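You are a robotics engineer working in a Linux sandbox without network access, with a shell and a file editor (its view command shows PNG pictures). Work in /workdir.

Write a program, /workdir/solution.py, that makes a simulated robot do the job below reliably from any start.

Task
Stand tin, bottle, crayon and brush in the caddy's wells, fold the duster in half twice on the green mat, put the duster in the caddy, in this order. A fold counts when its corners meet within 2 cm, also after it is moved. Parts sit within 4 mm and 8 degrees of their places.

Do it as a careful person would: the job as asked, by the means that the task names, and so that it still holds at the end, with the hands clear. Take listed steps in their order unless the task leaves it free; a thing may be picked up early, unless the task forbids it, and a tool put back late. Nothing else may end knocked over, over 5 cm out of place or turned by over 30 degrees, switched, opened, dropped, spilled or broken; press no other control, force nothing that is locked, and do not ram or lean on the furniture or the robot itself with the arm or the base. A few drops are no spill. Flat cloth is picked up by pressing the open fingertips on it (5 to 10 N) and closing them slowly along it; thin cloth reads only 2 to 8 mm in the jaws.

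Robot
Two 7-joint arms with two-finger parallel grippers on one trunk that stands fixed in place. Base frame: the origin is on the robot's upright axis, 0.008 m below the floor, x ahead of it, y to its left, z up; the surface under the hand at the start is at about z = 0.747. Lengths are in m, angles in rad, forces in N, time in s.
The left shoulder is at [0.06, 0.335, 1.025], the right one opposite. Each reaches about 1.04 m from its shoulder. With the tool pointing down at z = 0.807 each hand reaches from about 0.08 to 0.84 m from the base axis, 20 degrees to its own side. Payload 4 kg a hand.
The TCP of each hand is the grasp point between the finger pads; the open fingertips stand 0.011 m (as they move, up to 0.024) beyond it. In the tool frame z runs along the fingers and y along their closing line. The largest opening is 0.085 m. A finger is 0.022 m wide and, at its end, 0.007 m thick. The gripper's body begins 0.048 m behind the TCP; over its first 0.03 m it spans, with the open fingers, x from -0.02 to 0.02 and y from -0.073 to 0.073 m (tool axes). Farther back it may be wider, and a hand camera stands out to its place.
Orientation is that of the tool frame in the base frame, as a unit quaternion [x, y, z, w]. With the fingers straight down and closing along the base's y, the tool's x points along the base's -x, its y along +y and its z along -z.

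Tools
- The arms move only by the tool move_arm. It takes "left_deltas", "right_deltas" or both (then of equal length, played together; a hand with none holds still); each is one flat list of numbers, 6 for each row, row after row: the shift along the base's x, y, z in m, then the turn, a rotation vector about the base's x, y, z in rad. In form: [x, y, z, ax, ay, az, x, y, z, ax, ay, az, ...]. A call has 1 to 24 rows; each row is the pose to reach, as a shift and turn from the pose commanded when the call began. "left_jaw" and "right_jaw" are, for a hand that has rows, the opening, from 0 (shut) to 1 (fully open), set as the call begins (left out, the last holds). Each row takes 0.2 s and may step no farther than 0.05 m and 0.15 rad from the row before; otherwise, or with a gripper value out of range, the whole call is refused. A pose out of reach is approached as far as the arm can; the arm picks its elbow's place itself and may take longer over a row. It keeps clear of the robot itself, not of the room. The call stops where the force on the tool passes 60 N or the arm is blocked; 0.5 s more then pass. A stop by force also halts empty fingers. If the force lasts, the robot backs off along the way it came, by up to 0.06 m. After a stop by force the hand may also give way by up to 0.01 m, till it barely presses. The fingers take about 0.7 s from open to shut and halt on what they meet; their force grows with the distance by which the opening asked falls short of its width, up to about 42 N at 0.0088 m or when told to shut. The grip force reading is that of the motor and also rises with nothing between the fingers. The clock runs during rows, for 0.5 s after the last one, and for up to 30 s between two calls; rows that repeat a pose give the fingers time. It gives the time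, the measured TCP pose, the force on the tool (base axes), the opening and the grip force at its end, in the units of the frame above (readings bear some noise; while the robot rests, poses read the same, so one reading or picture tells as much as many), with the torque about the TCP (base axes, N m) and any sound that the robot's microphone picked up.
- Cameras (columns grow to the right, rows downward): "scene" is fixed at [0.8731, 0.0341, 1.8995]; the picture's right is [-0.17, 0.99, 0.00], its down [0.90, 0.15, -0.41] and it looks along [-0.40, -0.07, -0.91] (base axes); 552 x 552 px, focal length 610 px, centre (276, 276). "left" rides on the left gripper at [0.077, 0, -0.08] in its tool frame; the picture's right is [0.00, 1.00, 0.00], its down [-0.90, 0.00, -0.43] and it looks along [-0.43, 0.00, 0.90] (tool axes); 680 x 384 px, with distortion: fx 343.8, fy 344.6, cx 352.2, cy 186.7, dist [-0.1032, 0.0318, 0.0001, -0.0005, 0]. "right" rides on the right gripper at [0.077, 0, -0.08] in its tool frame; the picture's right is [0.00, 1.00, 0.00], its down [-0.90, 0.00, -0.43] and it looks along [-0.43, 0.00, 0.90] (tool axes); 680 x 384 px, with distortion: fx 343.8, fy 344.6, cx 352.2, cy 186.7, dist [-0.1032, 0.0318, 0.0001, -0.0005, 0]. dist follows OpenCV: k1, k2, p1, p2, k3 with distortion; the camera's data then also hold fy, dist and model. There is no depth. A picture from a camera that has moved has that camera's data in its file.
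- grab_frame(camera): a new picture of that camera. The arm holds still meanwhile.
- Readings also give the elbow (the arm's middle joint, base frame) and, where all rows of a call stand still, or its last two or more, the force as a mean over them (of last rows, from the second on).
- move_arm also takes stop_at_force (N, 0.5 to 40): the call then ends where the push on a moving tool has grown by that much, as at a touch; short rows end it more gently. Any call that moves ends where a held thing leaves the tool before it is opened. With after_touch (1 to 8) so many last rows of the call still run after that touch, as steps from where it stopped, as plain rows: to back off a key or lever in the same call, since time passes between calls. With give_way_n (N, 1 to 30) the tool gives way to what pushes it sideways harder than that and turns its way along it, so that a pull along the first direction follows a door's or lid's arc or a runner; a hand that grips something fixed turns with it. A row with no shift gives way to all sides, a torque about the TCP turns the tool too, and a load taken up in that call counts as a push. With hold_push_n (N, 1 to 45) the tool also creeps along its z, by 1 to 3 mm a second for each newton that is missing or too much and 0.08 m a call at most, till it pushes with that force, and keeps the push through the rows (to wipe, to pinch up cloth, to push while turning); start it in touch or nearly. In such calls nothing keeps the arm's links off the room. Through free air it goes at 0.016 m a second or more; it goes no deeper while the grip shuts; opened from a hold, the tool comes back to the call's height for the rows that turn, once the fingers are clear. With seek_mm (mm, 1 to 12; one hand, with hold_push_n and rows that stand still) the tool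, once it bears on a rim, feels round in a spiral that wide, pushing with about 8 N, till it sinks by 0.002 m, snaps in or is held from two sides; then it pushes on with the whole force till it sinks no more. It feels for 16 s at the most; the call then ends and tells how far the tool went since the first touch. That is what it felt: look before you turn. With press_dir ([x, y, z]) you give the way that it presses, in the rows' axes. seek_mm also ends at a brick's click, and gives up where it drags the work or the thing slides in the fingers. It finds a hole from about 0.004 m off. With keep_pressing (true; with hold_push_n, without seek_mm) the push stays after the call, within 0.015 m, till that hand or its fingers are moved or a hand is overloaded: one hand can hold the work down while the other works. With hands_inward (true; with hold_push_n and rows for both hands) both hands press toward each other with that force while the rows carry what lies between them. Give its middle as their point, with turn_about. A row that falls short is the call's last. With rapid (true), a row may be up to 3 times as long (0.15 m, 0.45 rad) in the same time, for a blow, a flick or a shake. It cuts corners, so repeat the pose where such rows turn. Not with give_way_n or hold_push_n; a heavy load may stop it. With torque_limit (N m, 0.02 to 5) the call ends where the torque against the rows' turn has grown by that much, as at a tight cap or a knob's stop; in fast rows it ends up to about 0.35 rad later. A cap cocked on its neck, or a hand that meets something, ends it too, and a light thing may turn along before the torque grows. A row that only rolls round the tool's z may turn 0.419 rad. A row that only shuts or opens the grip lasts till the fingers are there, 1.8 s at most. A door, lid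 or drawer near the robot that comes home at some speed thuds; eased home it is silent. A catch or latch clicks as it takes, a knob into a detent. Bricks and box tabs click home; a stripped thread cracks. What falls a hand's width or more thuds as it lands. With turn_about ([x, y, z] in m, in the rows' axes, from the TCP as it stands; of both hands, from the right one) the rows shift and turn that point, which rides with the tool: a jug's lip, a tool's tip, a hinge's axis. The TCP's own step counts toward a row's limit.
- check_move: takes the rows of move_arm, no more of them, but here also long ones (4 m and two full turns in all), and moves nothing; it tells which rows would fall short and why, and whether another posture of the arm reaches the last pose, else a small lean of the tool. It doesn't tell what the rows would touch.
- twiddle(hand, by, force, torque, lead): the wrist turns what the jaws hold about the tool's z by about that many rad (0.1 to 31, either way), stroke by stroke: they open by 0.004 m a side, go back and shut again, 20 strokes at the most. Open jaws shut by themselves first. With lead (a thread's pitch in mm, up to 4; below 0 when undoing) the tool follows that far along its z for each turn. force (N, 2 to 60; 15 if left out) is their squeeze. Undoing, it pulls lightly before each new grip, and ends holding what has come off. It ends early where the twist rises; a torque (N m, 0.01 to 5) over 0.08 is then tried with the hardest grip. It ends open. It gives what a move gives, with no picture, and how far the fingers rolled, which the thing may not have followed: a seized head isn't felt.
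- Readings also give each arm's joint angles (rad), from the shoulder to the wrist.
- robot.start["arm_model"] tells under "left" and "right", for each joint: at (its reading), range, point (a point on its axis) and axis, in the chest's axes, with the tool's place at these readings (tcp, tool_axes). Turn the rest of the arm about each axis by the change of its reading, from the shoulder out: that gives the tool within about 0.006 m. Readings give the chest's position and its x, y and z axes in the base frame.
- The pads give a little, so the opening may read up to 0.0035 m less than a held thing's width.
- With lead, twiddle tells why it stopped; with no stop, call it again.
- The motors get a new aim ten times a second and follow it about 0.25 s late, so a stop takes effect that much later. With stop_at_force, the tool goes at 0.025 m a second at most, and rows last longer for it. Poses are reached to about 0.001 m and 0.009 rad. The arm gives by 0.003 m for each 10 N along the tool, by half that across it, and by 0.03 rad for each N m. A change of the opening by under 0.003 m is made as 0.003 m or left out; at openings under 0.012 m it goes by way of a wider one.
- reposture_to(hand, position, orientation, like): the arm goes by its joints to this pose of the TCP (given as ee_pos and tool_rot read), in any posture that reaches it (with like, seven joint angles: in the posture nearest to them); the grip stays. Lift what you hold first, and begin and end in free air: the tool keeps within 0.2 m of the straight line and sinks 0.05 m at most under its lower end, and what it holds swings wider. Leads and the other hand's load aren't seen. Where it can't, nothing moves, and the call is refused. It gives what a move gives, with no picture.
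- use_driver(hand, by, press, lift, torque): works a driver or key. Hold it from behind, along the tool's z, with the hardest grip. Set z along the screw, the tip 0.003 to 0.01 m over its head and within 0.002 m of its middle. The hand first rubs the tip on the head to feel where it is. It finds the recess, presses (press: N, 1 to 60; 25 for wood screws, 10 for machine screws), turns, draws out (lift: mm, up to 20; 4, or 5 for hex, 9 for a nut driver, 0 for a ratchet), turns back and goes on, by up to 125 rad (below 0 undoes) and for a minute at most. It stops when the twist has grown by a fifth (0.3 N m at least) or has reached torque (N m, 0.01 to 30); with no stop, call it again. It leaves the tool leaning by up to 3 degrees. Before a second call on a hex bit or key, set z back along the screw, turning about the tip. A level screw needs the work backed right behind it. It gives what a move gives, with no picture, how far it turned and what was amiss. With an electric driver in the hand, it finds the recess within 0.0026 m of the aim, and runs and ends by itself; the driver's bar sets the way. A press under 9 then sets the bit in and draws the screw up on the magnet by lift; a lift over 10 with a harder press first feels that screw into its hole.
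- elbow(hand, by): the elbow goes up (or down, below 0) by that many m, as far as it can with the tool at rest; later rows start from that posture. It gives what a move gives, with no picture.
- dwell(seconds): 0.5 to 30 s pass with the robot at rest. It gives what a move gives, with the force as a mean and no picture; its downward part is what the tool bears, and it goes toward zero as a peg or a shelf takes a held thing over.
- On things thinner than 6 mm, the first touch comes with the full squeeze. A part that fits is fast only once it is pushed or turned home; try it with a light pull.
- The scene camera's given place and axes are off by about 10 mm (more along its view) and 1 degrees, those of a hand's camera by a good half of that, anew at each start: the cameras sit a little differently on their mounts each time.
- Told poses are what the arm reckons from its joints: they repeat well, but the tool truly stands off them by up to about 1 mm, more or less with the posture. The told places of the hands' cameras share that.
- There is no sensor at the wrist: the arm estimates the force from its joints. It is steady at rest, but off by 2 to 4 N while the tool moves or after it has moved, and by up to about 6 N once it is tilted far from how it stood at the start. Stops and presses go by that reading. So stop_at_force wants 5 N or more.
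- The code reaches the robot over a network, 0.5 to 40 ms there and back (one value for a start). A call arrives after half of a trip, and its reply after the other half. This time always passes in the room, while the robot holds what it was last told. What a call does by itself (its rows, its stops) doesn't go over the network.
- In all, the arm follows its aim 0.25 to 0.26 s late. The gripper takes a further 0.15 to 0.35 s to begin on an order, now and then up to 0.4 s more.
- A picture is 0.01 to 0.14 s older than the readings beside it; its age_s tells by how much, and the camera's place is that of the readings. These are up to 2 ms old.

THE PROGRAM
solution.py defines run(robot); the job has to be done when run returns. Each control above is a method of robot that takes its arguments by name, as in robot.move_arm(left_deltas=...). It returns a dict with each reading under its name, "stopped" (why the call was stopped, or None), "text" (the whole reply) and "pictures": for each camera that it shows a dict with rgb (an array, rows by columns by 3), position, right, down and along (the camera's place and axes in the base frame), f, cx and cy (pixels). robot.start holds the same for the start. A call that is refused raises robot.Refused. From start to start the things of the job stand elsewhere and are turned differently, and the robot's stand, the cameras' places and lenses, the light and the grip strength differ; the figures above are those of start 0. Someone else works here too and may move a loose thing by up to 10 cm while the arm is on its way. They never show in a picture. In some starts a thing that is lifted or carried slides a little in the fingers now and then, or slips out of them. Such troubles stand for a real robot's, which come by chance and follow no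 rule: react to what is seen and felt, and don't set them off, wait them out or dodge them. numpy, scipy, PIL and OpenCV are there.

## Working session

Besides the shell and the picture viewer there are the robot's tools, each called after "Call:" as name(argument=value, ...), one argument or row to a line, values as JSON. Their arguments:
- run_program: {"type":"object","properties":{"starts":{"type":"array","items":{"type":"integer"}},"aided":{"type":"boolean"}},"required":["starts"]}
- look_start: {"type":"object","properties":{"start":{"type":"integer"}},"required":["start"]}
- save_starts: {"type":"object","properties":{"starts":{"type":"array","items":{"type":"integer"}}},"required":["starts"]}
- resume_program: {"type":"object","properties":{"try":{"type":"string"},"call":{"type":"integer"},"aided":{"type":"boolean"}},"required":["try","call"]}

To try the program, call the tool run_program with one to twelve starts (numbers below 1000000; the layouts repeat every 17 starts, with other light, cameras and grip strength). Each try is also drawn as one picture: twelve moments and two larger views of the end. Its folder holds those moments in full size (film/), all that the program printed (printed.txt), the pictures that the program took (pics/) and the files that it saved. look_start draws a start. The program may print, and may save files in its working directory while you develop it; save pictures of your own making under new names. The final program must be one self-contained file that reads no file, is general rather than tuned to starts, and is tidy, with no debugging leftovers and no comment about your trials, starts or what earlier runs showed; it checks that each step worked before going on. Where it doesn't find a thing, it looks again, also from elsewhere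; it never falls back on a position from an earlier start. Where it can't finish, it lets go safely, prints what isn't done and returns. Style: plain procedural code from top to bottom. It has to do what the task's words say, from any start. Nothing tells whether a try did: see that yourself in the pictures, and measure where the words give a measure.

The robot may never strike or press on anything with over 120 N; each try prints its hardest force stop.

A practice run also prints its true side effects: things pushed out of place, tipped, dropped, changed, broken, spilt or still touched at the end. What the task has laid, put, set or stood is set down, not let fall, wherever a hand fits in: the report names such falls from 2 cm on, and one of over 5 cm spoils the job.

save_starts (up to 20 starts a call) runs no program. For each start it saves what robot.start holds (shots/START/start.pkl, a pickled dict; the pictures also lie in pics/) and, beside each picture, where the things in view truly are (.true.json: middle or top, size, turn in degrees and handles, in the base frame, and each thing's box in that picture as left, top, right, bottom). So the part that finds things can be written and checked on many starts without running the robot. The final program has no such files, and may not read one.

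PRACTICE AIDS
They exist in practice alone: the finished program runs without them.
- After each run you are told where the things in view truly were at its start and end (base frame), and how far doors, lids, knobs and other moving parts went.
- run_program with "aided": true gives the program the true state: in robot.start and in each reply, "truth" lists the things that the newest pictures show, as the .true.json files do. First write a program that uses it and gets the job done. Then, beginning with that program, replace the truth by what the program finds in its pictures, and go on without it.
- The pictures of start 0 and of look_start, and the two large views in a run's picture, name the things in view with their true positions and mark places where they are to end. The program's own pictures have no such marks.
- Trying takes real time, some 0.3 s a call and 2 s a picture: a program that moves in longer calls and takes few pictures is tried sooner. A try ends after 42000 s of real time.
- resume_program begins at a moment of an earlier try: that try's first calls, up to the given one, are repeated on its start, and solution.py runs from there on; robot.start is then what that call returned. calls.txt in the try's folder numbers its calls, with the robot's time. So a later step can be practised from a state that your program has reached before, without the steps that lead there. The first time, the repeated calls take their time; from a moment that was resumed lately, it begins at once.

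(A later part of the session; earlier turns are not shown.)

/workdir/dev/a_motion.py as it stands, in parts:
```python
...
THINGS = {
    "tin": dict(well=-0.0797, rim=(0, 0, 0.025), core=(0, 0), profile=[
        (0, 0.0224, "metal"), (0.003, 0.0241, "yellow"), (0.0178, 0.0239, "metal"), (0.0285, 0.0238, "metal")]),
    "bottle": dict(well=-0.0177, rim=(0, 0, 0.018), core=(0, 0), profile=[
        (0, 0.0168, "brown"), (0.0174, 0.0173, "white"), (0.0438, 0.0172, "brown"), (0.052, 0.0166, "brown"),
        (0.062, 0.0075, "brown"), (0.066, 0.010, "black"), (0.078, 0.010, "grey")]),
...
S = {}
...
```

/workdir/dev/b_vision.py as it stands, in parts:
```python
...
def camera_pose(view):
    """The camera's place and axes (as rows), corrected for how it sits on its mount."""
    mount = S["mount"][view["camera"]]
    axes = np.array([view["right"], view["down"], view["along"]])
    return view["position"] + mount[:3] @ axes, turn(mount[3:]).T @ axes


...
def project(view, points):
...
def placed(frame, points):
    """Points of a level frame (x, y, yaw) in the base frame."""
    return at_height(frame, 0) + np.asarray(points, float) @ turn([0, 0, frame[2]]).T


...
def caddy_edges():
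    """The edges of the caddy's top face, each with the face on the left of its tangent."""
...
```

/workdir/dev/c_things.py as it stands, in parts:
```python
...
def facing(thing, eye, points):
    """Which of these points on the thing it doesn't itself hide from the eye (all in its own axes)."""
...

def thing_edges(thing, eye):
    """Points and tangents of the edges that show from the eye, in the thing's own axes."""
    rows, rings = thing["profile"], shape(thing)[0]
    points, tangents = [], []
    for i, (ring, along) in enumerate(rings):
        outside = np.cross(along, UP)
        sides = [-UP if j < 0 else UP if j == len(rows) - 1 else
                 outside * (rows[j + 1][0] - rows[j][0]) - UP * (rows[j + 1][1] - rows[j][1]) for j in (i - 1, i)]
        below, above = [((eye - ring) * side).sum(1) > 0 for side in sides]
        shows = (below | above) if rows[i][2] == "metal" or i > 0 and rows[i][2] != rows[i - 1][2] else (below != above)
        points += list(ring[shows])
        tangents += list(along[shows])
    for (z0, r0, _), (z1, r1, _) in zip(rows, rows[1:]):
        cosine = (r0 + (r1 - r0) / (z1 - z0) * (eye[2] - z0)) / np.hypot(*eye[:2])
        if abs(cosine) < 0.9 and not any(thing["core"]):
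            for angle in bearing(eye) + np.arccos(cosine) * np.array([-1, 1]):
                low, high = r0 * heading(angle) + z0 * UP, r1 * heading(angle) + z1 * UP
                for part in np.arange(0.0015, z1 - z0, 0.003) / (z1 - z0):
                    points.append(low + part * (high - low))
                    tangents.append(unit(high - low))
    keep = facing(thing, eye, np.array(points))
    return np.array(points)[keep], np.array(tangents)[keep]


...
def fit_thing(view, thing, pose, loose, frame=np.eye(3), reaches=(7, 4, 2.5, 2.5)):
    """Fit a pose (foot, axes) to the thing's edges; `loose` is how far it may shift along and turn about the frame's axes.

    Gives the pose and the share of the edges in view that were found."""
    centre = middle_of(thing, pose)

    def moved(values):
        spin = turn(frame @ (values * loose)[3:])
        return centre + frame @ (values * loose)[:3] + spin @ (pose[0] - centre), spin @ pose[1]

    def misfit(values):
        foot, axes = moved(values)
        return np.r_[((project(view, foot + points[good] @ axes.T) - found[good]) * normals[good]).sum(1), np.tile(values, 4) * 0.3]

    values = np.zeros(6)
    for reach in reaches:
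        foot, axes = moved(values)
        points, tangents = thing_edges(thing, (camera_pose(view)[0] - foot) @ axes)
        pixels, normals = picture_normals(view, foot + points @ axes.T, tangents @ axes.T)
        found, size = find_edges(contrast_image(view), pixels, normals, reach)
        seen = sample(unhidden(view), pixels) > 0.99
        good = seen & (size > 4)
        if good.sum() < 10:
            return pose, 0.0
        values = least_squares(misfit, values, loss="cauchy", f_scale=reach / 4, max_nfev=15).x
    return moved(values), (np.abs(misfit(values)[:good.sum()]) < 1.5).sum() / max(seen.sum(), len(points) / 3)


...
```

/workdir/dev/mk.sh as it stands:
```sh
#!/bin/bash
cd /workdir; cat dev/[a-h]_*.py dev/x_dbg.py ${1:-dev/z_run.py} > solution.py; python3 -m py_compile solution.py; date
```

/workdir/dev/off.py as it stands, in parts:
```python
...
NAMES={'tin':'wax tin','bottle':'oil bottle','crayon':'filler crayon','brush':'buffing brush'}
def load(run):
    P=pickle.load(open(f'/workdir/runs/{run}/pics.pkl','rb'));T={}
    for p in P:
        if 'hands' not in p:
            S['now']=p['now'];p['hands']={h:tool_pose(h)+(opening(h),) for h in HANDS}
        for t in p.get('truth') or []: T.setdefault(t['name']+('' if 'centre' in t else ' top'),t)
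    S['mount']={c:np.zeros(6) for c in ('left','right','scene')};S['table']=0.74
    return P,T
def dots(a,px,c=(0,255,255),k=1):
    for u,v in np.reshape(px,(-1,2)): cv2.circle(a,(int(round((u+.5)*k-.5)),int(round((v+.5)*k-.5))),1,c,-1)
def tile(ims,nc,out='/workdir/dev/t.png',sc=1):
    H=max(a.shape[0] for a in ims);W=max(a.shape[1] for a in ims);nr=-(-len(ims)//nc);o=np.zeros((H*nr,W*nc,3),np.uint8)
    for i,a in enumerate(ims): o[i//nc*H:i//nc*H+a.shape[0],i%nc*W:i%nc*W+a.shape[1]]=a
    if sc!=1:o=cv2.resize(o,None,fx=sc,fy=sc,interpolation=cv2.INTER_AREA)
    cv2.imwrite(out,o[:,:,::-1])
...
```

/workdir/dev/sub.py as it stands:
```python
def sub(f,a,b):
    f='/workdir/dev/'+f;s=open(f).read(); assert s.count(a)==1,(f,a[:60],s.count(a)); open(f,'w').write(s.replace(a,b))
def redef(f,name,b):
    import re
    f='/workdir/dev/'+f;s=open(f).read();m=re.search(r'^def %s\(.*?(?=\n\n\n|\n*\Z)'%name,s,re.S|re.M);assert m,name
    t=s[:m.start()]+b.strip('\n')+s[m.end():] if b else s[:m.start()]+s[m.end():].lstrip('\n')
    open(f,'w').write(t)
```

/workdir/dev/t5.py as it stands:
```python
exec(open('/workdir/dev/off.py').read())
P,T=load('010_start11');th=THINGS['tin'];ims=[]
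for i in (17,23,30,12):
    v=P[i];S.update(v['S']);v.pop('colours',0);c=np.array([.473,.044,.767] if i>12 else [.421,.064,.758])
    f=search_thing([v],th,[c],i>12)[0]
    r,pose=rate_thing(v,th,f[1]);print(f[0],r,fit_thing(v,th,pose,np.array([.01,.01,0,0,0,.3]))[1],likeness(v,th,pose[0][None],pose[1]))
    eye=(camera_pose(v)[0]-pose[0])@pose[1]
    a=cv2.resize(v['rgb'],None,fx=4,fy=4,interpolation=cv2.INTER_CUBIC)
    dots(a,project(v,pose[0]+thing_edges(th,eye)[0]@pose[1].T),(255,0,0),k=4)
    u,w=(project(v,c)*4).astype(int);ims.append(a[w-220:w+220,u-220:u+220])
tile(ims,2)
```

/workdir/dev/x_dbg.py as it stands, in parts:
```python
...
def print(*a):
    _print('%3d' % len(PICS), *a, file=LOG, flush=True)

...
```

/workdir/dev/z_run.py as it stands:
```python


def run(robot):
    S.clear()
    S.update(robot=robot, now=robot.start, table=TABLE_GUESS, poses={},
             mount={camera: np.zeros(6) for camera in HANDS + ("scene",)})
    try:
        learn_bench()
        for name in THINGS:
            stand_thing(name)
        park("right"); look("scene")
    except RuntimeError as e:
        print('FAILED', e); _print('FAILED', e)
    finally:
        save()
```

View /workdir/dev/t.png

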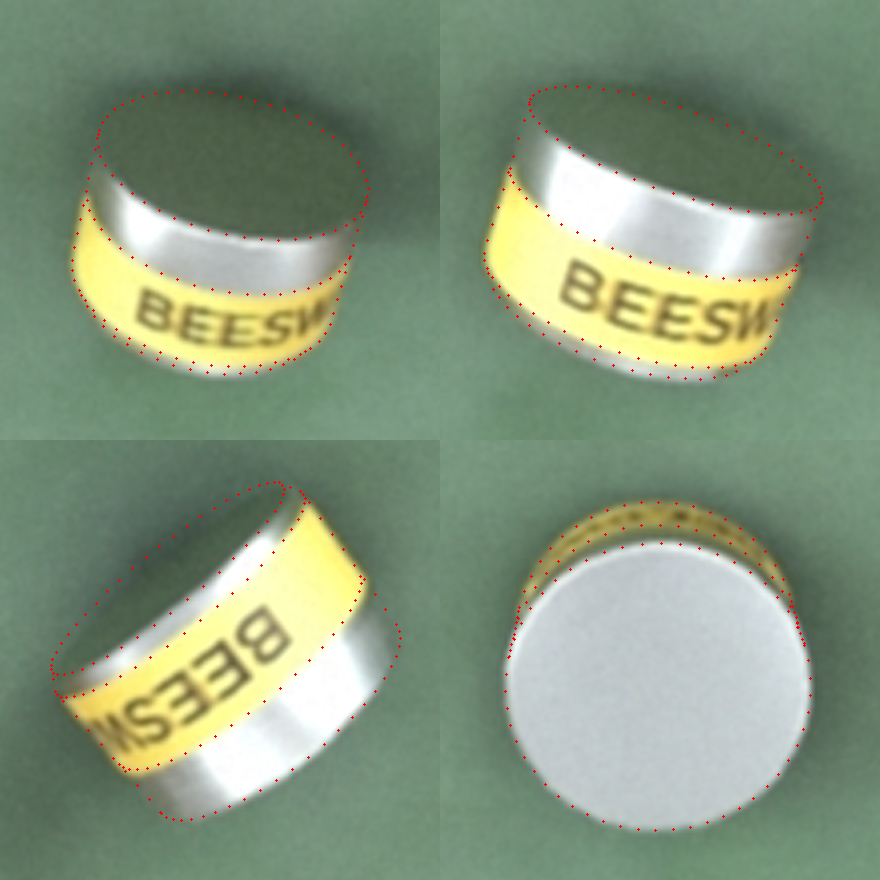

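```bash
cd /workdir/dev; python3 - <<'E'
exec(open('/workdir/dev/sub.py').read())
sub('c_things.py','''def thing_edges(thing, eye):
    """Points and tangents of the edges that show from the eye, in the thing's own axes."""''','''def thing_edges(thing, eye, up):
    """Points and tangents of the edges that show from the eye, all in the thing's own axes; low bare metal mirrors the mat."""''')
sub('c_things.py','''    keep = facing(thing, eye, np.array(points))
    return np.array(points)[keep], np.array(tangents)[keep]
''','''    points, tangents = np.array(points), np.array(tangents)
    keep = facing(thing, eye, points)
    if rows[-1][2] == "metal":
        keep &= (points[:, 2] >= rows[1][0]) & (points[:, 2] <= rows[2][0]) | (points @ up > up[2] * rows[-1][0] / 2 + 0.008)
    return points[keep], tangents[keep]
''')
sub('c_things.py','thing_edges(thing, eye)\n','thing_edges(thing, eye, axes[2])\n')
sub('c_things.py','thing_edges(thing, (camera_pose(view)[0] - foot) @ axes)','thing_edges(thing, (camera_pose(view)[0] - foot) @ axes, axes[2])')
E
sed -i 's/thing_edges(th,eye)/thing_edges(th,eye,pose[1][2])/' t5.py; python3 t5.py; ./mk.sh
```

```text
0.6732478 0.6788417416628364 0.9270833333333334 (array([0.7258], dtype=float32), array([1.], dtype=float32))
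0.6824985 0.647734245763786 0.90625 (array([0.7574], dtype=float32), array([1.], dtype=float32))
0.6365374 0.7099585943469168 0.9494949494949495 (array([0.6879], dtype=float32), array([1.], dtype=float32))
0.53103304 0.713692958083751 0.9464285714285714 (array([0.7131], dtype=float32), array([1.], dtype=float32))
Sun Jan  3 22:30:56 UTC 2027
```

Call:
run_program(
  starts=[11,1,2,4,7,8,9,10],
  aided=true,
)

```text
start 11: the program ran to its end; ended at 280 s after 155 calls; force stops 0; side effects: none; picture: runs/011_start11/film.png
truly, at the start (base frame, m): caddy middle [0.739, -0.237, 0.756], turned -71.0 degrees; wax tin middle [0.421, 0.064, 0.758], turned 0.0 degrees; oil bottle middle [0.43, -0.052, 0.783], turned 67.0 degrees; filler crayon middle [0.477, -0.168, 0.776], turned 15.0 degrees; buffing brush middle [0.591, -0.015, 0.76], turned 123.0 degrees; duster middle [0.468, 0.251, 0.762], its own corners [[0.587, 0.304, 0.746], [0.49, 0.256, 0.744], [0.387, 0.123, 0.744], [0.452, 0.325, 0.744]], 28% lying open; green mat top [0.702, 0.046, 0.743], turned 99.0 degrees; caddy top [0.708, -0.247, 0.748], turned 109.0 degrees; drawer pull middle [0.528, -0.534, 0.764], turned -81.0 degrees; short divider middle [0.72, -0.473, 0.759], turned -81.0 degrees; long divider middle [0.606, -0.547, 0.759], turned -81.0 degrees
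truly, at the end (base frame, m): caddy middle [0.739, -0.237, 0.756], turned -71.0 degrees; wax tin middle [0.821, -0.125, 0.77], turned -24.0 degrees; oil bottle middle [0.842, -0.185, 0.795], turned 53.0 degrees; filler crayon middle [0.858, -0.234, 0.788], turned 129.0 degrees; buffing brush middle [0.877, -0.288, 0.772], turned -161.0 degrees; duster middle [0.468, 0.251, 0.762], its own corners [[0.587, 0.304, 0.746], [0.49, 0.256, 0.744], [0.387, 0.123, 0.744], [0.452, 0.325, 0.744]], 28% lying open; green mat top [0.702, 0.046, 0.743], turned 99.0 degrees; caddy top [0.708, -0.248, 0.748], turned 109.0 degrees; scrap tray middle [0.411, 0.495, 0.754], turned -81.0 degrees; drawer pull middle [0.528, -0.534, 0.764], turned -81.0 degrees; drawer pull middle [0.537, -0.594, 0.764], turned -81.0 degrees; long divider middle [0.606, -0.547, 0.759], turned -81.0 degrees

start 1: the program ran to its end; ended at 190 s after 110 calls; force stops 0; side effects: none; picture: runs/011_start1/film.png
truly, at the start (base frame, m): caddy middle [0.531, -0.255, 0.761], turned -82.0 degrees; wax tin middle [0.651, -0.068, 0.762], turned 115.0 degrees; oil bottle middle [0.569, -0.01, 0.787], turned -135.0 degrees; filler crayon middle [0.477, 0.09, 0.781], turned -122.0 degrees; buffing brush middle [0.391, -0.058, 0.764], turned 42.0 degrees; duster middle [0.501, 0.246, 0.767], its own corners [[0.6, 0.312, 0.75], [0.522, 0.251, 0.748], [0.428, 0.105, 0.748], [0.507, 0.301, 0.75]], 25% lying open; green mat top [0.618, 0.039, 0.748], turned 96.0 degrees; caddy top [0.499, -0.259, 0.753], turned 98.0 degrees; short divider middle [0.608, -0.48, 0.763], turned -84.0 degrees; scrap tray middle [0.352, 0.503, 0.759], turned -84.0 degrees; drawer pull middle [0.412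, -0.531, 0.769], turned -84.0 degrees; short divider middle [0.612, -0.522, 0.763], turned -84.0 degrees; long divider middle [0.49, -0.548, 0.763], turned -84.0 degrees
truly, at the end (base frame, m): caddy middle [0.531, -0.255, 0.761], turned -82.0 degrees; wax tin middle [0.634, -0.16, 0.774], turned 107.0 degrees; oil bottle middle [0.643, -0.222, 0.799], turned -114.0 degrees; filler crayon middle [0.649, -0.273, 0.793], turned 142.0 degrees; buffing brush middle [0.657, -0.328, 0.776], turned 8.0 degrees; duster middle [0.501, 0.246, 0.767], its own corners [[0.6, 0.312, 0.75], [0.522, 0.251, 0.748], [0.428, 0.105, 0.748], [0.507, 0.301, 0.75]], 25% lying open; green mat top [0.618, 0.039, 0.748], turned 96.0 degrees; caddy top [0.499, -0.259, 0.753], turned 98.0 degrees; cherry insert middle [0.314, 0.643, 0.785], turned -84.0 degrees; cherry insert middle [0.264, 0.638, 0.785], turned -84.0 degrees; cherry insert middle [0.364, 0.648, 0.785], turned -84.0 degrees; drawer pull middle [0.412, -0.531, 0.769], turned -84.0 degrees; cherry insert middle [0.414, 0.654, 0.785], turned -84.0 degrees; drawer pull middle [0.419, -0.591, 0.769], turned -84.0 degrees; scrap tray middle [0.352, 0.503, 0.759], turned -84.0 degrees; shelf unit middle [0.502, 0.655, 0.796], turned -84.0 degrees

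start 2: the program ran to its end; ended at 312 s after 134 calls; force stops 0; side effects: none; picture: runs/011_start2/film.png
truly, at the start (base frame, m): caddy middle [0.625, -0.274, 0.75], turned -80.0 degrees; wax tin middle [0.49, -0.112, 0.752], turned 163.0 degrees; oil bottle middle [0.617, -0.022, 0.777], turned 168.0 degrees; filler crayon middle [0.589, -0.128, 0.77], turned 173.0 degrees; buffing brush middle [0.561, 0.058, 0.754], turned 101.0 degrees; duster middle [0.52, 0.252, 0.756], its own corners [[0.632, 0.278, 0.738], [0.528, 0.262, 0.738], [0.391, 0.161, 0.738], [0.537, 0.309, 0.74]], 26% lying open; green mat top [0.706, 0.01, 0.737], turned 99.0 degrees; caddy top [0.592, -0.279, 0.742], turned 100.0 degrees; drawer pull middle [0.526, -0.569, 0.758], turned -81.0 degrees; short divider middle [0.719, -0.509, 0.753], turned -81.0 degrees
truly, at the end (base frame, m): caddy middle [0.625, -0.274, 0.75], turned -80.0 degrees; wax tin middle [0.726, -0.177, 0.764], turned 140.0 degrees; oil bottle middle [0.617, -0.022, 0.777], turned 168.0 degrees; filler crayon middle [0.589, -0.128, 0.77], turned 173.0 degrees; buffing brush middle [0.561, 0.058, 0.754], turned 101.0 degrees; duster middle [0.52, 0.252, 0.756], its own corners [[0.632, 0.278, 0.738], [0.528, 0.262, 0.738], [0.391, 0.161, 0.738], [0.537, 0.309, 0.74]], 26% lying open; green mat top [0.706, 0.01, 0.737], turned 99.0 degrees; caddy top [0.592, -0.279, 0.742], turned 100.0 degrees; drawer pull middle [0.526, -0.569, 0.758], turned -81.0 degrees; long divider middle [0.604, -0.583, 0.753], turned -81.0 degrees; short divider middle [0.719, -0.509, 0.753], turned -81.0 degrees; short divider middle [0.726, -0.551, 0.753], turned -81.0 degrees; drawer side middle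 [0.732, -0.593, 0.765], turned -81.0 degrees; scrap tray middle [0.419, 0.462, 0.748], turned -81.0 degrees; drawer side middle [0.739, -0.638, 0.765], turned -81.0 degrees; drawer end middle [0.546, -0.839, 0.765], turned -81.0 degrees
FAILED the tin was not found

start 4: the program ran to its end; ended at 192 s after 108 calls; force stops 0; side effects: none; picture: runs/011_start4/film.png
truly, at the start (base frame, m): caddy middle [0.743, -0.21, 0.756], turned 94.0 degrees; wax tin middle [0.628, -0.019, 0.758], turned -160.0 degrees; oil bottle middle [0.593, 0.092, 0.783], turned 9.0 degrees; filler crayon middle [0.527, -0.165, 0.776], turned 31.0 degrees; buffing brush middle [0.426, 0.028, 0.76], turned 114.0 degrees; duster middle [0.47, 0.297, 0.762], its own corners [[0.595, 0.311, 0.747], [0.495, 0.295, 0.744], [0.363, 0.205, 0.744], [0.486, 0.342, 0.744]], 25% lying open; green mat top [0.686, 0.054, 0.743], turned 102.0 degrees; caddy top [0.776, -0.208, 0.748], turned -86.0 degrees; scrap tray middle [0.374, 0.489, 0.754], turned -78.0 degrees
truly, at the end (base frame, m): caddy middle [0.743, -0.21, 0.756], turned 94.0 degrees; wax tin middle [0.635, -0.297, 0.77], turned 177.0 degrees; oil bottle middle [0.631, -0.235, 0.795], turned 15.0 degrees; filler crayon middle [0.628, -0.182, 0.788], turned 80.0 degrees; buffing brush middle [0.623, -0.127, 0.772], turned -176.0 degrees; duster middle [0.47, 0.297, 0.762], its own corners [[0.595, 0.311, 0.747], [0.495, 0.295, 0.744], [0.363, 0.205, 0.744], [0.486, 0.342, 0.744]], 25% lying open; green mat top [0.686, 0.054, 0.743], turned 102.0 degrees; caddy top [0.776, -0.208, 0.748], turned -86.0 degrees; scrap tray middle [0.374, 0.489, 0.754], turned -78.0 degrees; shelf unit middle [0.508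, 0.655, 0.791], turned -78.0 degrees; drawer pull middle [0.538, -0.534, 0.764], turned -78.0 degrees; drawer pull middle [0.551, -0.593, 0.764], turned -78.0 degrees; long divider middle [0.617, -0.543, 0.759], turned -78.0 degrees

start 7: the program ran to its end; ended at 343 s after 193 calls; force stops 0; side effects: none; picture: runs/011_start7/film.png
truly, at the start (base frame, m): caddy middle [0.574, -0.454, 0.746], turned -110.0 degrees; wax tin middle [0.596, -0.234, 0.748], turned -120.0 degrees; oil bottle middle [0.516, -0.048, 0.773], turned 117.0 degrees; filler crayon middle [0.448, -0.14, 0.766], turned -85.0 degrees; buffing brush middle [0.693, -0.225, 0.75], turned -62.0 degrees; duster middle [0.603, 0.074, 0.752], its own corners [[0.723, 0.096, 0.734], [0.628, 0.071, 0.734], [0.505, -0.026, 0.734], [0.583, 0.154, 0.734]], 25% lying open; green mat top [0.654, -0.172, 0.733], turned 77.0 degrees; caddy top [0.543, -0.442, 0.738], turned 70.0 degrees; short divider middle [0.478, -0.66, 0.749], turned -103.0 degrees; scrap tray middle [0.551, 0.353, 0.744], turned -103.0 degrees; short divider middle [0.469, -0.701, 0.749], turned -103.0 degrees
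truly, at the end (base frame, m): caddy middle [0.582, -0.497, 0.746], turned -117.0 degrees; wax tin middle [0.722, -0.476, 0.76], turned -144.0 degrees; oil bottle middle [0.693, -0.532, 0.785], turned 56.0 degrees; filler crayon middle [0.669, -0.578, 0.778], turned -85.0 degrees; buffing brush middle [0.645, -0.629, 0.762], turned -27.0 degrees; duster middle [0.603, 0.074, 0.752], its own corners [[0.723, 0.096, 0.734], [0.628, 0.071, 0.734], [0.505, -0.026, 0.734], [0.583, 0.154, 0.734]], 25% lying open; green mat top [0.654, -0.172, 0.733], turned 77.0 degrees; caddy top [0.553, -0.482, 0.738], turned 63.0 degrees; drawer pull middle [0.276, -0.646, 0.754], turned -103.0 degrees; drawer pull middle [0.263, -0.705, 0.754], turned -103.0 degrees; long divider middle [0.344, -0.687, 0.749], turned -103.0 degrees; short divider middle [0.478, -0.66, 0.749], turned -103.0 degrees; short divider middle [0.469, -0.701, 0.749], turned -103.0 degrees; drawer side middle [0.459, -0.743, 0.761], turned -103.0 degrees; drawer side middle [0.449, -0.787, 0.761], turned -103.0 degrees; cherry insert middle [0.609, 0.487, 0.771], turned -103.0 degrees

start 8: the program ran to its end; ended at 227 s after 137 calls; force stops 0; side effects: none; picture: runs/011_start8/film.png
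truly, at the start (base frame, m): caddy middle [0.536, -0.235, 0.759], turned -89.0 degrees; wax tin middle [0.401, -0.064, 0.76], turned -117.0 degrees; oil bottle middle [0.626, -0.057, 0.785], turned -116.0 degrees; filler crayon middle [0.646, 0.094, 0.779], turned -62.0 degrees; buffing brush middle [0.727, -0.075, 0.762], turned 85.0 degrees; duster middle [0.57, 0.241, 0.765], its own corners [[0.655, 0.319, 0.747], [0.579, 0.268, 0.746], [0.515, 0.105, 0.746], [0.53, 0.306, 0.746]], 26% lying open; green mat top [0.682, 0.086, 0.746], turned 93.0 degrees; caddy top [0.503, -0.235, 0.751], turned 91.0 degrees; short divider middle [0.641, -0.432, 0.761], turned -87.0 degrees; drawer pull middle [0.442, -0.471, 0.766], turned -87.0 degrees; long divider middle [0.518, -0.492, 0.761], turned -87.0 degrees; short divider middle [0.643, -0.474, 0.761], turned -87.0 degrees; drawer side middle [0.645, -0.516, 0.774], turned -87.0 degrees
truly, at the end (base frame, m): caddy middle [0.473, -0.251, 0.759], turned -89.0 degrees; wax tin middle [0.586, -0.169, 0.772], turned -142.0 degrees; oil bottle middle [0.587, -0.232, 0.797], turned -98.0 degrees; filler crayon middle [0.589, -0.284, 0.791], turned -40.0 degrees; buffing brush middle [0.588, -0.34, 0.774], turned 1.0 degrees; duster middle [0.57, 0.241, 0.765], its own corners [[0.655, 0.319, 0.747], [0.579, 0.268, 0.746], [0.515, 0.105, 0.746], [0.53, 0.306, 0.746]], 26% lying open; green mat top [0.682, 0.086, 0.746], turned 93.0 degrees; caddy top [0.44, -0.252, 0.751], turned 91.0 degrees; drawer pull middle [0.445, -0.531, 0.766], turned -87.0 degrees; drawer pull middle [0.442, -0.471, 0.766], turned -87.0 degrees; scrap tray middle [0.445, 0.566, 0.757], turned -87.0 degrees; drawer end middle [0.434, -0.741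, 0.774], turned -87.0 degrees; long divider middle [0.518, -0.492, 0.761], turned -87.0 degrees; drawer face middle [0.497, -0.738, 0.771], turned -87.0 degrees

start 9: the program ran to its end; ended at 196 s after 112 calls; force stops 0; side effects: none; picture: runs/011_start9/film.png
truly, at the start (base frame, m): caddy middle [0.65, -0.247, 0.748], turned -83.0 degrees; wax tin middle [0.73, 0.034, 0.749], turned 69.0 degrees; oil bottle middle [0.419, -0.089, 0.774], turned -35.0 degrees; filler crayon middle [0.628, -0.038, 0.768], turned 32.0 degrees; buffing brush middle [0.438, 0.008, 0.751], turned 139.0 degrees; duster middle [0.494, 0.223, 0.75], its own corners [[0.59, 0.293, 0.735], [0.486, 0.231, 0.735], [0.417, 0.109, 0.735], [0.555, 0.178, 0.735]], 26% lying open; green mat top [0.693, 0.015, 0.735], turned 104.0 degrees; caddy top [0.618, -0.251, 0.74], turned 97.0 degrees; scrap tray middle [0.362, 0.435, 0.746], turned -76.0 degrees
truly, at the end (base frame, m): caddy middle [0.65, -0.247, 0.748], turned -83.0 degrees; wax tin middle [0.754, -0.151, 0.761], turned 48.0 degrees; oil bottle middle [0.762, -0.214, 0.786], turned -9.0 degrees; filler crayon middle [0.768, -0.265, 0.78], turned 66.0 degrees; buffing brush middle [0.774, -0.321, 0.763], turned -173.0 degrees; duster middle [0.494, 0.223, 0.75], its own corners [[0.59, 0.293, 0.735], [0.486, 0.231, 0.735], [0.417, 0.109, 0.735], [0.555, 0.178, 0.735]], 26% lying open; green mat top [0.693, 0.015, 0.735], turned 104.0 degrees; caddy top [0.618, -0.251, 0.74], turned 97.0 degrees; cherry insert middle [0.304, 0.568, 0.772], turned -76.0 degrees; cherry insert middle [0.256, 0.556, 0.772], turned -76.0 degrees; cherry insert middle [0.353, 0.581, 0.772], turned -76.0 degrees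; cherry insert middle [0.401, 0.593, 0.772], turned -76.0 degrees; shelf unit middle [0.489, 0.607, 0.783], turned -76.0 degrees; scrap tray middle [0.362, 0.435, 0.746], turned -76.0 degrees; wall cabinet carcass middle [0.31, 0.84, 0.841], turned -76.0 degrees; drawer pull middle [0.573, -0.579, 0.755], turned -76.0 degrees

start 10: the program ran to its end; ended at 190 s after 107 calls; force stops 0; side effects: none; picture: runs/011_start10/film.png
truly, at the start (base frame, m): caddy middle [0.585, -0.165, 0.76], turned -83.0 degrees; wax tin middle [0.332, 0.008, 0.762], turned -15.0 degrees; oil bottle middle [0.459, 0.056, 0.787], turned -118.0 degrees; filler crayon middle [0.383, -0.185, 0.78], turned -121.0 degrees; buffing brush middle [0.551, 0.037, 0.764], turned -135.0 degrees; duster middle [0.505, 0.291, 0.766], its own corners [[0.625, 0.296, 0.749], [0.527, 0.296, 0.748], [0.404, 0.207, 0.748], [0.499, 0.366, 0.748]], 24% lying open; green mat top [0.661, 0.054, 0.747], turned 92.0 degrees; caddy top [0.552, -0.169, 0.752], turned 97.0 degrees; scrap tray middle [0.427, 0.535, 0.758], turned -88.0 degrees; short divider middle [0.617, -0.463, 0.763], turned -88.0 degrees; drawer pull middle [0.419, -0.501, 0.768], turned -88.0 degrees; short divider middle [0.619, -0.505, 0.763], turned -88.0 degrees; long divider middle [0.495, -0.523, 0.763], turned -88.0 degrees
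truly, at the end (base frame, m): caddy middle [0.585, -0.165, 0.76], turned -83.0 degrees; wax tin middle [0.689, -0.072, 0.774], turned -37.0 degrees; oil bottle middle [0.696, -0.134, 0.799], turned -110.0 degrees; filler crayon middle [0.702, -0.184, 0.792], turned -83.0 degrees; buffing brush middle [0.71, -0.241, 0.776], turned 6.0 degrees; duster middle [0.505, 0.291, 0.766], its own corners [[0.625, 0.296, 0.749], [0.527, 0.296, 0.748], [0.404, 0.207, 0.748], [0.499, 0.366, 0.748]], 24% lying open; green mat top [0.661, 0.054, 0.747], turned 92.0 degrees; caddy top [0.552, -0.169, 0.752], turned 97.0 degrees; drawer pull middle [0.421, -0.561, 0.768], turned -88.0 degrees; drawer pull middle [0.419, -0.501, 0.768], turned -88.0 degrees; scrap tray middle [0.427, 0.535, 0.758], turned -88.0 degrees; long divider middle [0.495, -0.523, 0.763], turned -88.0 degrees; drawer end middle [0.409, -0.772, 0.775], turned -88.0 degrees; drawer side middle [0.621, -0.548, 0.775], turned -88.0 degrees; drawer side middle [0.623, -0.593, 0.775], turned -88.0 degrees; short divider middle [0.619, -0.505, 0.763], turned -88.0 degrees
```

```bash
cd /workdir; cut -c1-170 runs/011_start2/log.txt | sed -n 3,14p; grep -H '!\|seek' runs/011_*/log.txt | cut -c6-210; grep -h lowered runs/011_*/log.txt | awk '{printf "%s ",$3}'; echo; grep -v "take\|in hand\|held err\|lowered" runs/011_start7/log.txt | cut -c1-120 | head -40
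```

```text
 13    spot [0.8] [ 0.489 -0.112  0.737]
 13 tin 82.4 right True merit 8.0 lean 0.0 yaws 0.52 0.12
 14    take 0.8 [-0.  -0.2  0. ] [-1.   0.  -0.9]
 15    take 0.7 [-0.1 -0.   0. ] [-1.1  0.  -0.9]
 16    in hand 1.0 1 [-0.2 -0.3  0.1] [-0.  -0.4 -0. ]
 17    caddy 0.81 [ 0.6 -0.1 -0.6]
 17    in hand 0.99 1 [-0.3 -0.  -0.3] [ 0.  -0.2  0. ]
 17    held err [-0.1 -0.  -0.6] tilt 0.5 0
 17    lowered 0.0114
 18    seated? tin 0.87 0.28 1.0 [-1.7  2.3 -4.4] [0.726, -0.177, 0.764] 140.0 0
 19    spot [0.05 0.17 0.01 0.01 0.  ] [0.]
 22    spot [0.05 0.21 0.01 0.   0.  ] [ 0.728 -0.18   0.791]
011_start11/log.txt: 49   !stop 270.1 right [0.867, -0.2911, 0.8073] F [1.7, -1.2, -1.9] w 0.0239 gf 31.4 q [-0.4, 1.2, -0.9, 1.1, 1.0, 0.5, -0.2] ['the right tool went since the first touch: [-0.0001, -0.
011_start11/log.txt: 49    seek 0.0118 270.1 right [0.867, -0.2911, 0.8073] F [1.7, -1.2, -1.9] w 0.0239 gf 31.4 q [-0.4, 1.2, -0.9, 1.1, 1.0, 0.5, -0.2] ['the right tool went since the first touch: [-0.00
011_start7/log.txt: 44   !stop 245.0 right [0.656, -0.6089, 0.7913] F [-1.3, 1.0, 3.4] w 0.0499 gf 26.2 q [-0.0, 1.2, 0.6, 0.9, -0.2, 1.2, -1.6] ['the right tool went since the first touch: [0.0027, 0.0015
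011_start7/log.txt: 44    seek 0.0183 245.0 right [0.656, -0.6089, 0.7913] F [-1.3, 1.0, 3.4] w 0.0499 gf 26.2 q [-0.0, 1.2, 0.6, 0.9, -0.2, 1.2, -1.6] ['the right tool went since the first touch: [0.0027,
011_start7/log.txt: 45   !stop 258.3 right [0.6544, -0.6106, 0.7907] F [-1.4, -1.5, 3.4] w 0.0499 gf 26.4 q [-0.0, 1.2, 0.6, 0.8, -0.2, 1.3, -1.7] ['the right tool went since the first touch: [0.002, 0.001
011_start7/log.txt: 45    seek 0.0190 258.3 right [0.6544, -0.6106, 0.7907] F [-1.4, -1.5, 3.4] w 0.0499 gf 26.4 q [-0.0, 1.2, 0.6, 0.8, -0.2, 1.3, -1.7] ['the right tool went since the first touch: [0.002
011_start7/log.txt: 46   !stop 271.9 right [0.6532, -0.6141, 0.7909] F [-0.1, 0.0, 2.4] w 0.0499 gf 26.7 q [-0.0, 1.2, 0.7, 0.8, -0.2, 1.3, -1.7] ['the right tool went since the first touch: [0.002, -0.000
011_start7/log.txt: 46    seek 0.0203 271.9 right [0.6532, -0.6141, 0.7909] F [-0.1, 0.0, 2.4] w 0.0499 gf 26.7 q [-0.0, 1.2, 0.7, 0.8, -0.2, 1.3, -1.7] ['the right tool went since the first touch: [0.002,
011_start7/log.txt: 51   !stop 306.8 right [0.6425, -0.4804, 0.8421] F [-0.8, 0.7, 1.3] w 0.0432 gf 0.0 q [-0.4, 0.9, -0.3, 1.2, 0.2, 1.1, 1.0] ['stopped in row 20 (right hand): the held thing left the too
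0.0119 0.0121 0.012 0.0119 0.0121 0.0123 0.0119 0.012 0.0121 0.0113 0.0129 0.0233 0.0161 0.0289 0.0213 0.0114 0.0122 0.012 0.0119 0.0121 0.0121 0.0119 0.012 0.026 0.0257 0.026 0.0264 0.0125 0.012 0.0121 0.012 0.0118 0.0118 0.0119 0.0121 0.0136 
 10 cal0 [ 0.5737 -0.4538  4.3623] 0.7322
 10 cal [ 0.5736 -0.4535  4.3596] 0.7335 [ 0.653 -0.175 -0.231] [0.574, -0.454, 0.746] -110.0 0
 13    spot [0.76] [ 0.596 -0.234  0.733]
 13 tin 84.5 right True merit 8.0 lean 0.0 yaws 0.26 -0.05
 17    caddy 0.83 [-0.1 -0.  -1.2]
 18    seated? tin 0.84 0.3 1.0 [-0.5  2.4 -2.9] [0.709, -0.418, 0.76] -137.0 0
 19    spot [0.64] [ 0.516 -0.048  0.733]
 19 bottle 109.2 right True merit 7.99 lean 0.0 yaws 0.52 0.4
 23    caddy 0.08 [0. 0. 0.]
 26    seated? bottle 0.41 0.01 0.0 [ 1.  -2.1  1.1] [0.558, -0.12, 0.773] 111.0 0
 27    spot [0.68] [ 0.558 -0.12   0.733]
 27 bottle 151.0 right True merit 8.0 lean 0.0 yaws 0.52 -0.4
 31    caddy 0.74 [ 0.4  0.1 -1.2]
 32    seated? bottle 0.94 0.35 1.0 [ 0.9  0.  -0.8] [0.696, -0.524, 0.785] 58.0 0
 33    spot [0.91] [ 0.447 -0.14   0.733]
 33 crayon 183.3 right True merit 7.97 lean 0.0 yaws 0.52 0.55
 37    caddy 0.71 [-0.1  0.2 -0. ]
 38    seated? crayon 1.0 0.33 1.0 [-0.3  1.5  1.2] [0.673, -0.569, 0.778] -84.0 0
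 39    spot [0.67 0.67 0.   0.  ] [ 0.693 -0.225  0.733]
 39 brush 213.3 right True merit 7.92 lean 0.0 yaws 0.48 -2.02
 43    caddy 0.68 [ 0.7 -0.4  0.8]
 44    caddy 0.56 [-0.2  0.5 -0.4]
 44   !stop 245.0 right [0.656, -0.6089, 0.7913] F [-1.3, 1.0, 3.4] w 0.0499 gf 26.2 q [-0.0, 1.2, 0.6, 0.9, -0.2, 1.2, 
 44    seek 0.0183 245.0 right [0.656, -0.6089, 0.7913] F [-1.3, 1.0, 3.4] w 0.0499 gf 26.2 q [-0.0, 1.2, 0.6, 0.9, -0.2
 45    caddy 0.71 [-0.7 -1.4 -7.6]
 45   !stop 258.3 right [0.6544, -0.6106, 0.7907] F [-1.4, -1.5, 3.4] w 0.0499 gf 26.4 q [-0.0, 1.2, 0.6, 0.8, -0.2, 1.3
 45    seek 0.0190 258.3 right [0.6544, -0.6106, 0.7907] F [-1.4, -1.5, 3.4] w 0.0499 gf 26.4 q [-0.0, 1.2, 0.6, 0.8, -0
 46    caddy 0.72 [ -0.7  -1.4 -10. ]
 46   !stop 271.9 right [0.6532, -0.6141, 0.7909] F [-0.1, 0.0, 2.4] w 0.0499 gf 26.7 q [-0.0, 1.2, 0.7, 0.8, -0.2, 1.3,
 46    seek 0.0203 271.9 right [0.6532, -0.6141, 0.7909] F [-0.1, 0.0, 2.4] w 0.0499 gf 26.7 q [-0.0, 1.2, 0.7, 0.8, -0.
 47    seated? brush 0.96 0.17 0.0 [ 2.7 -0.7  8.7] [0.64, -0.2, 0.75] -62.0 0
 48    spot [0.71 0.71 0.   0.01] [ 0.64  -0.2    0.733]
 48 brush 293.8 right True merit 7.92 lean 0.0 yaws 0.48 1.1
 51   !stop 306.8 right [0.6425, -0.4804, 0.8421] F [-0.8, 0.7, 1.3] w 0.0432 gf 0.0 q [-0.4, 0.9, -0.3, 1.2, 0.2, 1.1, 
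 52    seated? brush 0.96 0.18 0.0 [ 1.9 -1.5  7.5] [0.643, -0.451, 0.755] -42.0 0
 53    spot [0.65 0.65 0.04 0.04] [ 0.643 -0.451  0.738]
 53 brush 314.9 right True merit 6.18 lean 0.3 yaws -0.73 -0.47
 57    caddy 0.56 [-0.  -0.1 -0.3]
 58    seated? brush 1.0 0.84 1.0 [ 0.8 -0.1 -2.1] [0.645, -0.629, 0.762] -27.0 0
```

```bash
cd /workdir; grep -A22 "39 brush" runs/011_start7/log.txt | grep -v "stop\|seek" | cut -c1-120;  grep -A30 " brush 2" runs/011_start11/log.txt | cut -c1-120; cat > dev/t5.py <<'E'
exec(open('/workdir/dev/off.py').read())
ims=[]
for r,ii in (('011_start7',(42,43)),('011_start11',(47,48))):
    P,T=load(r)
    for i in ii:
        v=P[i];S.update(P[i+1]['S']);a=v['rgb'].copy();dots(a,project(v,placed(S['caddy'],caddy_edges()[0])));ims.append(a);print(r,i,P[i]['tag'],[(t['name'],t['centre'],t['yaw'],t['tilt']) for t in v['truth'] if t['name'] in('caddy','buffing brush') and 'centre' in t],S['caddy'])
tile(ims,2)
E
python3 dev/t5.py
```

```text
 39 brush 213.3 right True merit 7.92 lean 0.0 yaws 0.48 -2.02
 40    take 0.75 [0.1 0.4 0. ] [ 0.4 -0.1 -0.5]
 41    take 0.59 [ 0.5 -0.3  0. ] [ 0.9 -0.4 -0.5]
 42    in hand 0.93 1 [ 0.7  0.1 -0.4] [0.  1.5 0.1]
 43    caddy 0.68 [ 0.7 -0.4  0.8]
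 43    in hand 1.0 10 [-7.1 -0.3 -0.3] [ -0.1 -24.9  -0.2]
 43    held err [ 0.7 -0.4  3.2] tilt 24.5 0
 43    lowered 0.026
 44    caddy 0.56 [-0.2  0.5 -0.4]
 44    in hand 1.0 1 [-0.2  0.2 -0.5] [-0.  -0.5  0.1]
 44    held err [0.3 1.  3.3] tilt 0.9 24
 44    lowered 0.0257
 45    caddy 0.71 [-0.7 -1.4 -7.6]
 45    in hand 1.0 1 [ 0.   0.1 -1.1] [-0.  -0.6  0.1]
 45    held err [0.9 0.6 4. ] tilt 0.7 25
 45    lowered 0.026
 46    caddy 0.72 [ -0.7  -1.4 -10. ]
 46    in hand 1.0 1 [-0.1  0.1 -1.2] [ 0.1 -1.4 -0.5]
 46    held err [1.  1.5 4.8] tilt 1.5 27
 44 brush 235.2 right True merit 6.04 lean 0.6 yaws -1.0 0.33
 45    take 1.0 [-0.3 -0.5  0. ] [ 0.6  0.4 -0.6]
 46    take 0.65 [ 0.5 -0.2  0. ] [ 1.1  0.2 -0.6]
 47    in hand 1.0 1 [-0.8 -0.3 -0.3] [-0.  -1.3 -0.4]
 48    caddy 0.46 [ 0.   0.  -1.4]
 48    in hand 0.91 1 [ 4.1 -0.2  0.1] [0.  3.2 0.4]
 48    held err [3.8 1.4 6.4] tilt 3.2 3
 48    lowered 0.0289
 49    caddy 0.57 [0.3 0.2 0.2]
 49    in hand 0.96 10 [-7.8 -0.2  4.4] [-0.  -4.9 -0.5]
 49    held err [ 2.5  2.  -1. ] tilt 5.2 13
 49    lowered 0.0213
 49   !stop 270.1 right [0.867, -0.2911, 0.8073] F [1.7, -1.2, -1.9] w 0.0239 gf 31.4 q [-0.4, 1.2, -0.9, 1.1, 1.0, 0.5,
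 49    seek 0.0118 270.1 right [0.867, -0.2911, 0.8073] F [1.7, -1.2, -1.9] w 0.0239 gf 31.4 q [-0.4, 1.2, -0.9, 1.1, 1.
 50    seated? brush 1.0 0.99 1.0 [ 0.9 -1.5 -2.1] [0.877, -0.288, 0.772] -161.0 0
011_start7 42 insert_thing<stand_thing<run [('caddy', [0.584, -0.491, 0.746], -115.0, 0), ('buffing brush', [0.648, -0.622, 0.828], 155.0, 0)] [ 0.5847 -0.4912  4.2682]
011_start7 43 insert_thing<stand_thing<run [('caddy', [0.584, -0.491, 0.746], -115.0, 0), ('buffing brush', [0.648, -0.623, 0.778], 154.0, 24)] [ 0.5845 -0.4908  4.2678]
011_start11 47 insert_thing<stand_thing<run [('caddy', [0.739, -0.237, 0.756], -71.0, 0), ('buffing brush', [0.875, -0.285, 0.833], -161.0, 3)] [ 0.7402 -0.2358  5.0401]
011_start11 48 insert_thing<stand_thing<run [('caddy', [0.739, -0.237, 0.756], -71.0, 0), ('buffing brush', [0.872, -0.287, 0.784], -161.0, 13)] [ 0.7405 -0.2356  5.0403]
```

View /workdir/dev/t.png

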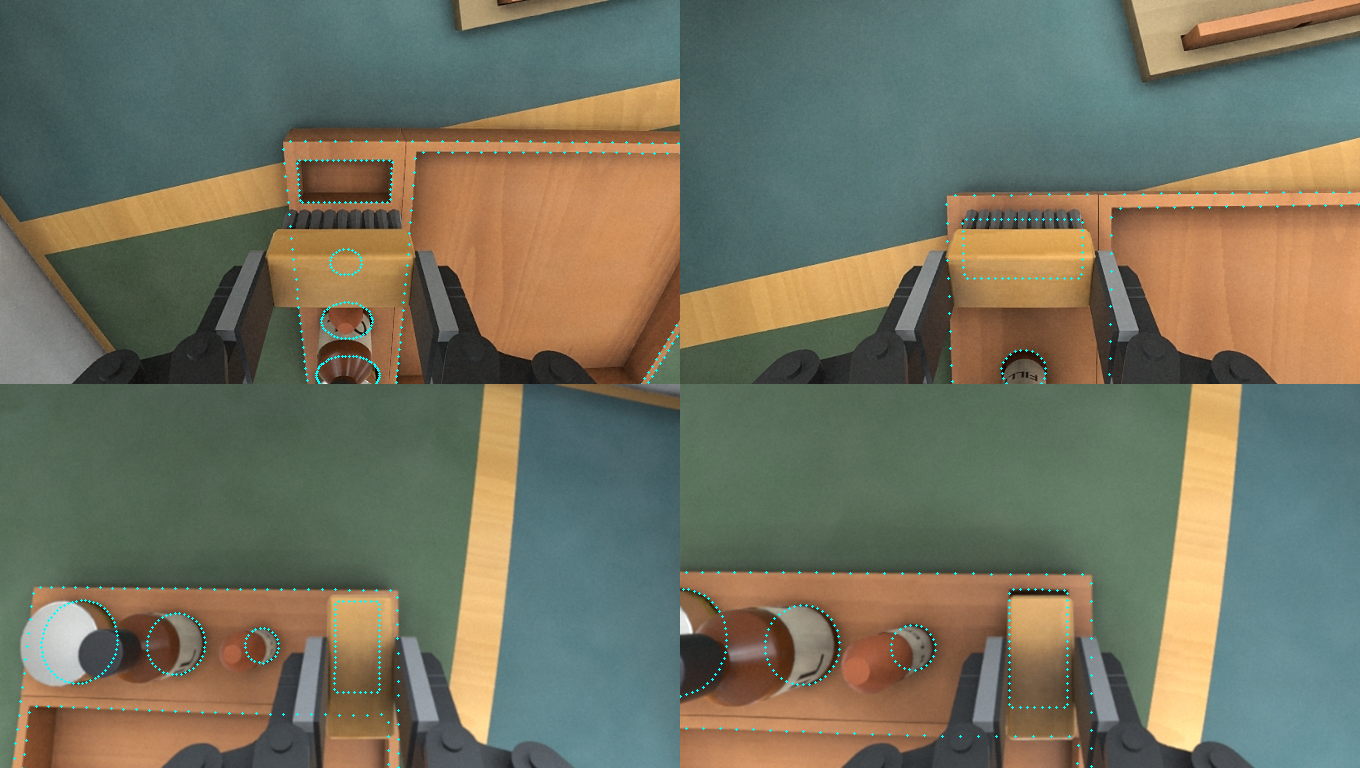

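```bash
cd /workdir; cat > dev/t7.py <<'E'
exec(open('/workdir/dev/off.py').read())
D=[]
for r in sorted(glob.glob('/workdir/runs/0[01][019]_*')):
    if not os.path.exists(r+'/pics.pkl') or '001_' in r: continue
    P,T=load(os.path.basename(r))
    for i,v in enumerate(P[:-1]):
        if v['tag'].startswith('stand_thing') and P[i+1]['tag'].startswith('insert'):
            h=v['camera'];pl,ax,w=v['hands'][h]
            n=min((n for n in THINGS if any(t['name']==NAMES[n] for t in v['truth'])),key=lambda n:np.linalg.norm([t['centre'] for t in v['truth'] if t['name']==NAMES[n]][0]-pl))
            g=lambda v:[t for t in v['truth'] if t['name']==NAMES[n]][0]
            a=(g(v)['centre']-pl)@ax;u=P[i+1];pl2,ax2,w2=u['hands'][h];d=g(u)['centre']-(pl2+ax2@a)
            for q in (v,u):
                for k in ('lab','colours','unhidden'): q.pop(k,0)
            D.append((r[-11:],n,v,u))
            if np.linalg.norm(d)>.0018 or g(u)['tilt']>1: print(r[-11:],n,(d*1000).round(1),'tool',(d@ax2*1000).round(1),g(v)['tilt'],g(u)['tilt'],w,w2)
print(len(D));pickle.dump(D,open('/workdir/dev/held.pkl','wb'))
E
python3 dev/t7.py
```

```text
009_start11 tin [-0.7  0.5 -4.6] tool [-1.9 -0.7  4.3] 0 1 0.0465 0.0456
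011_start11 bottle [-1.4  0.4 -1.8] tool [-2.1  0.3  1. ] 0 2 0.0325 0.0325
011_start11 brush [-1.6 -0.2 -4.8] tool [-4.  -0.3  3.1] 0 3 0.0239 0.0239
/011_start7 bottle [ -2.   -1.4 -13. ] tool [-2.4  0.4 13. ] 0 3 0.0328 0.0328
/011_start7 brush [-1.2  0.9 -4.9] tool [-0.3  1.5  4.9] 0 0 0.0499 0.0499
/011_start9 brush [ 0.1 -0.3 -7.2] tool [-1.   0.3  7.1] 0 1 0.024 0.024
63
```

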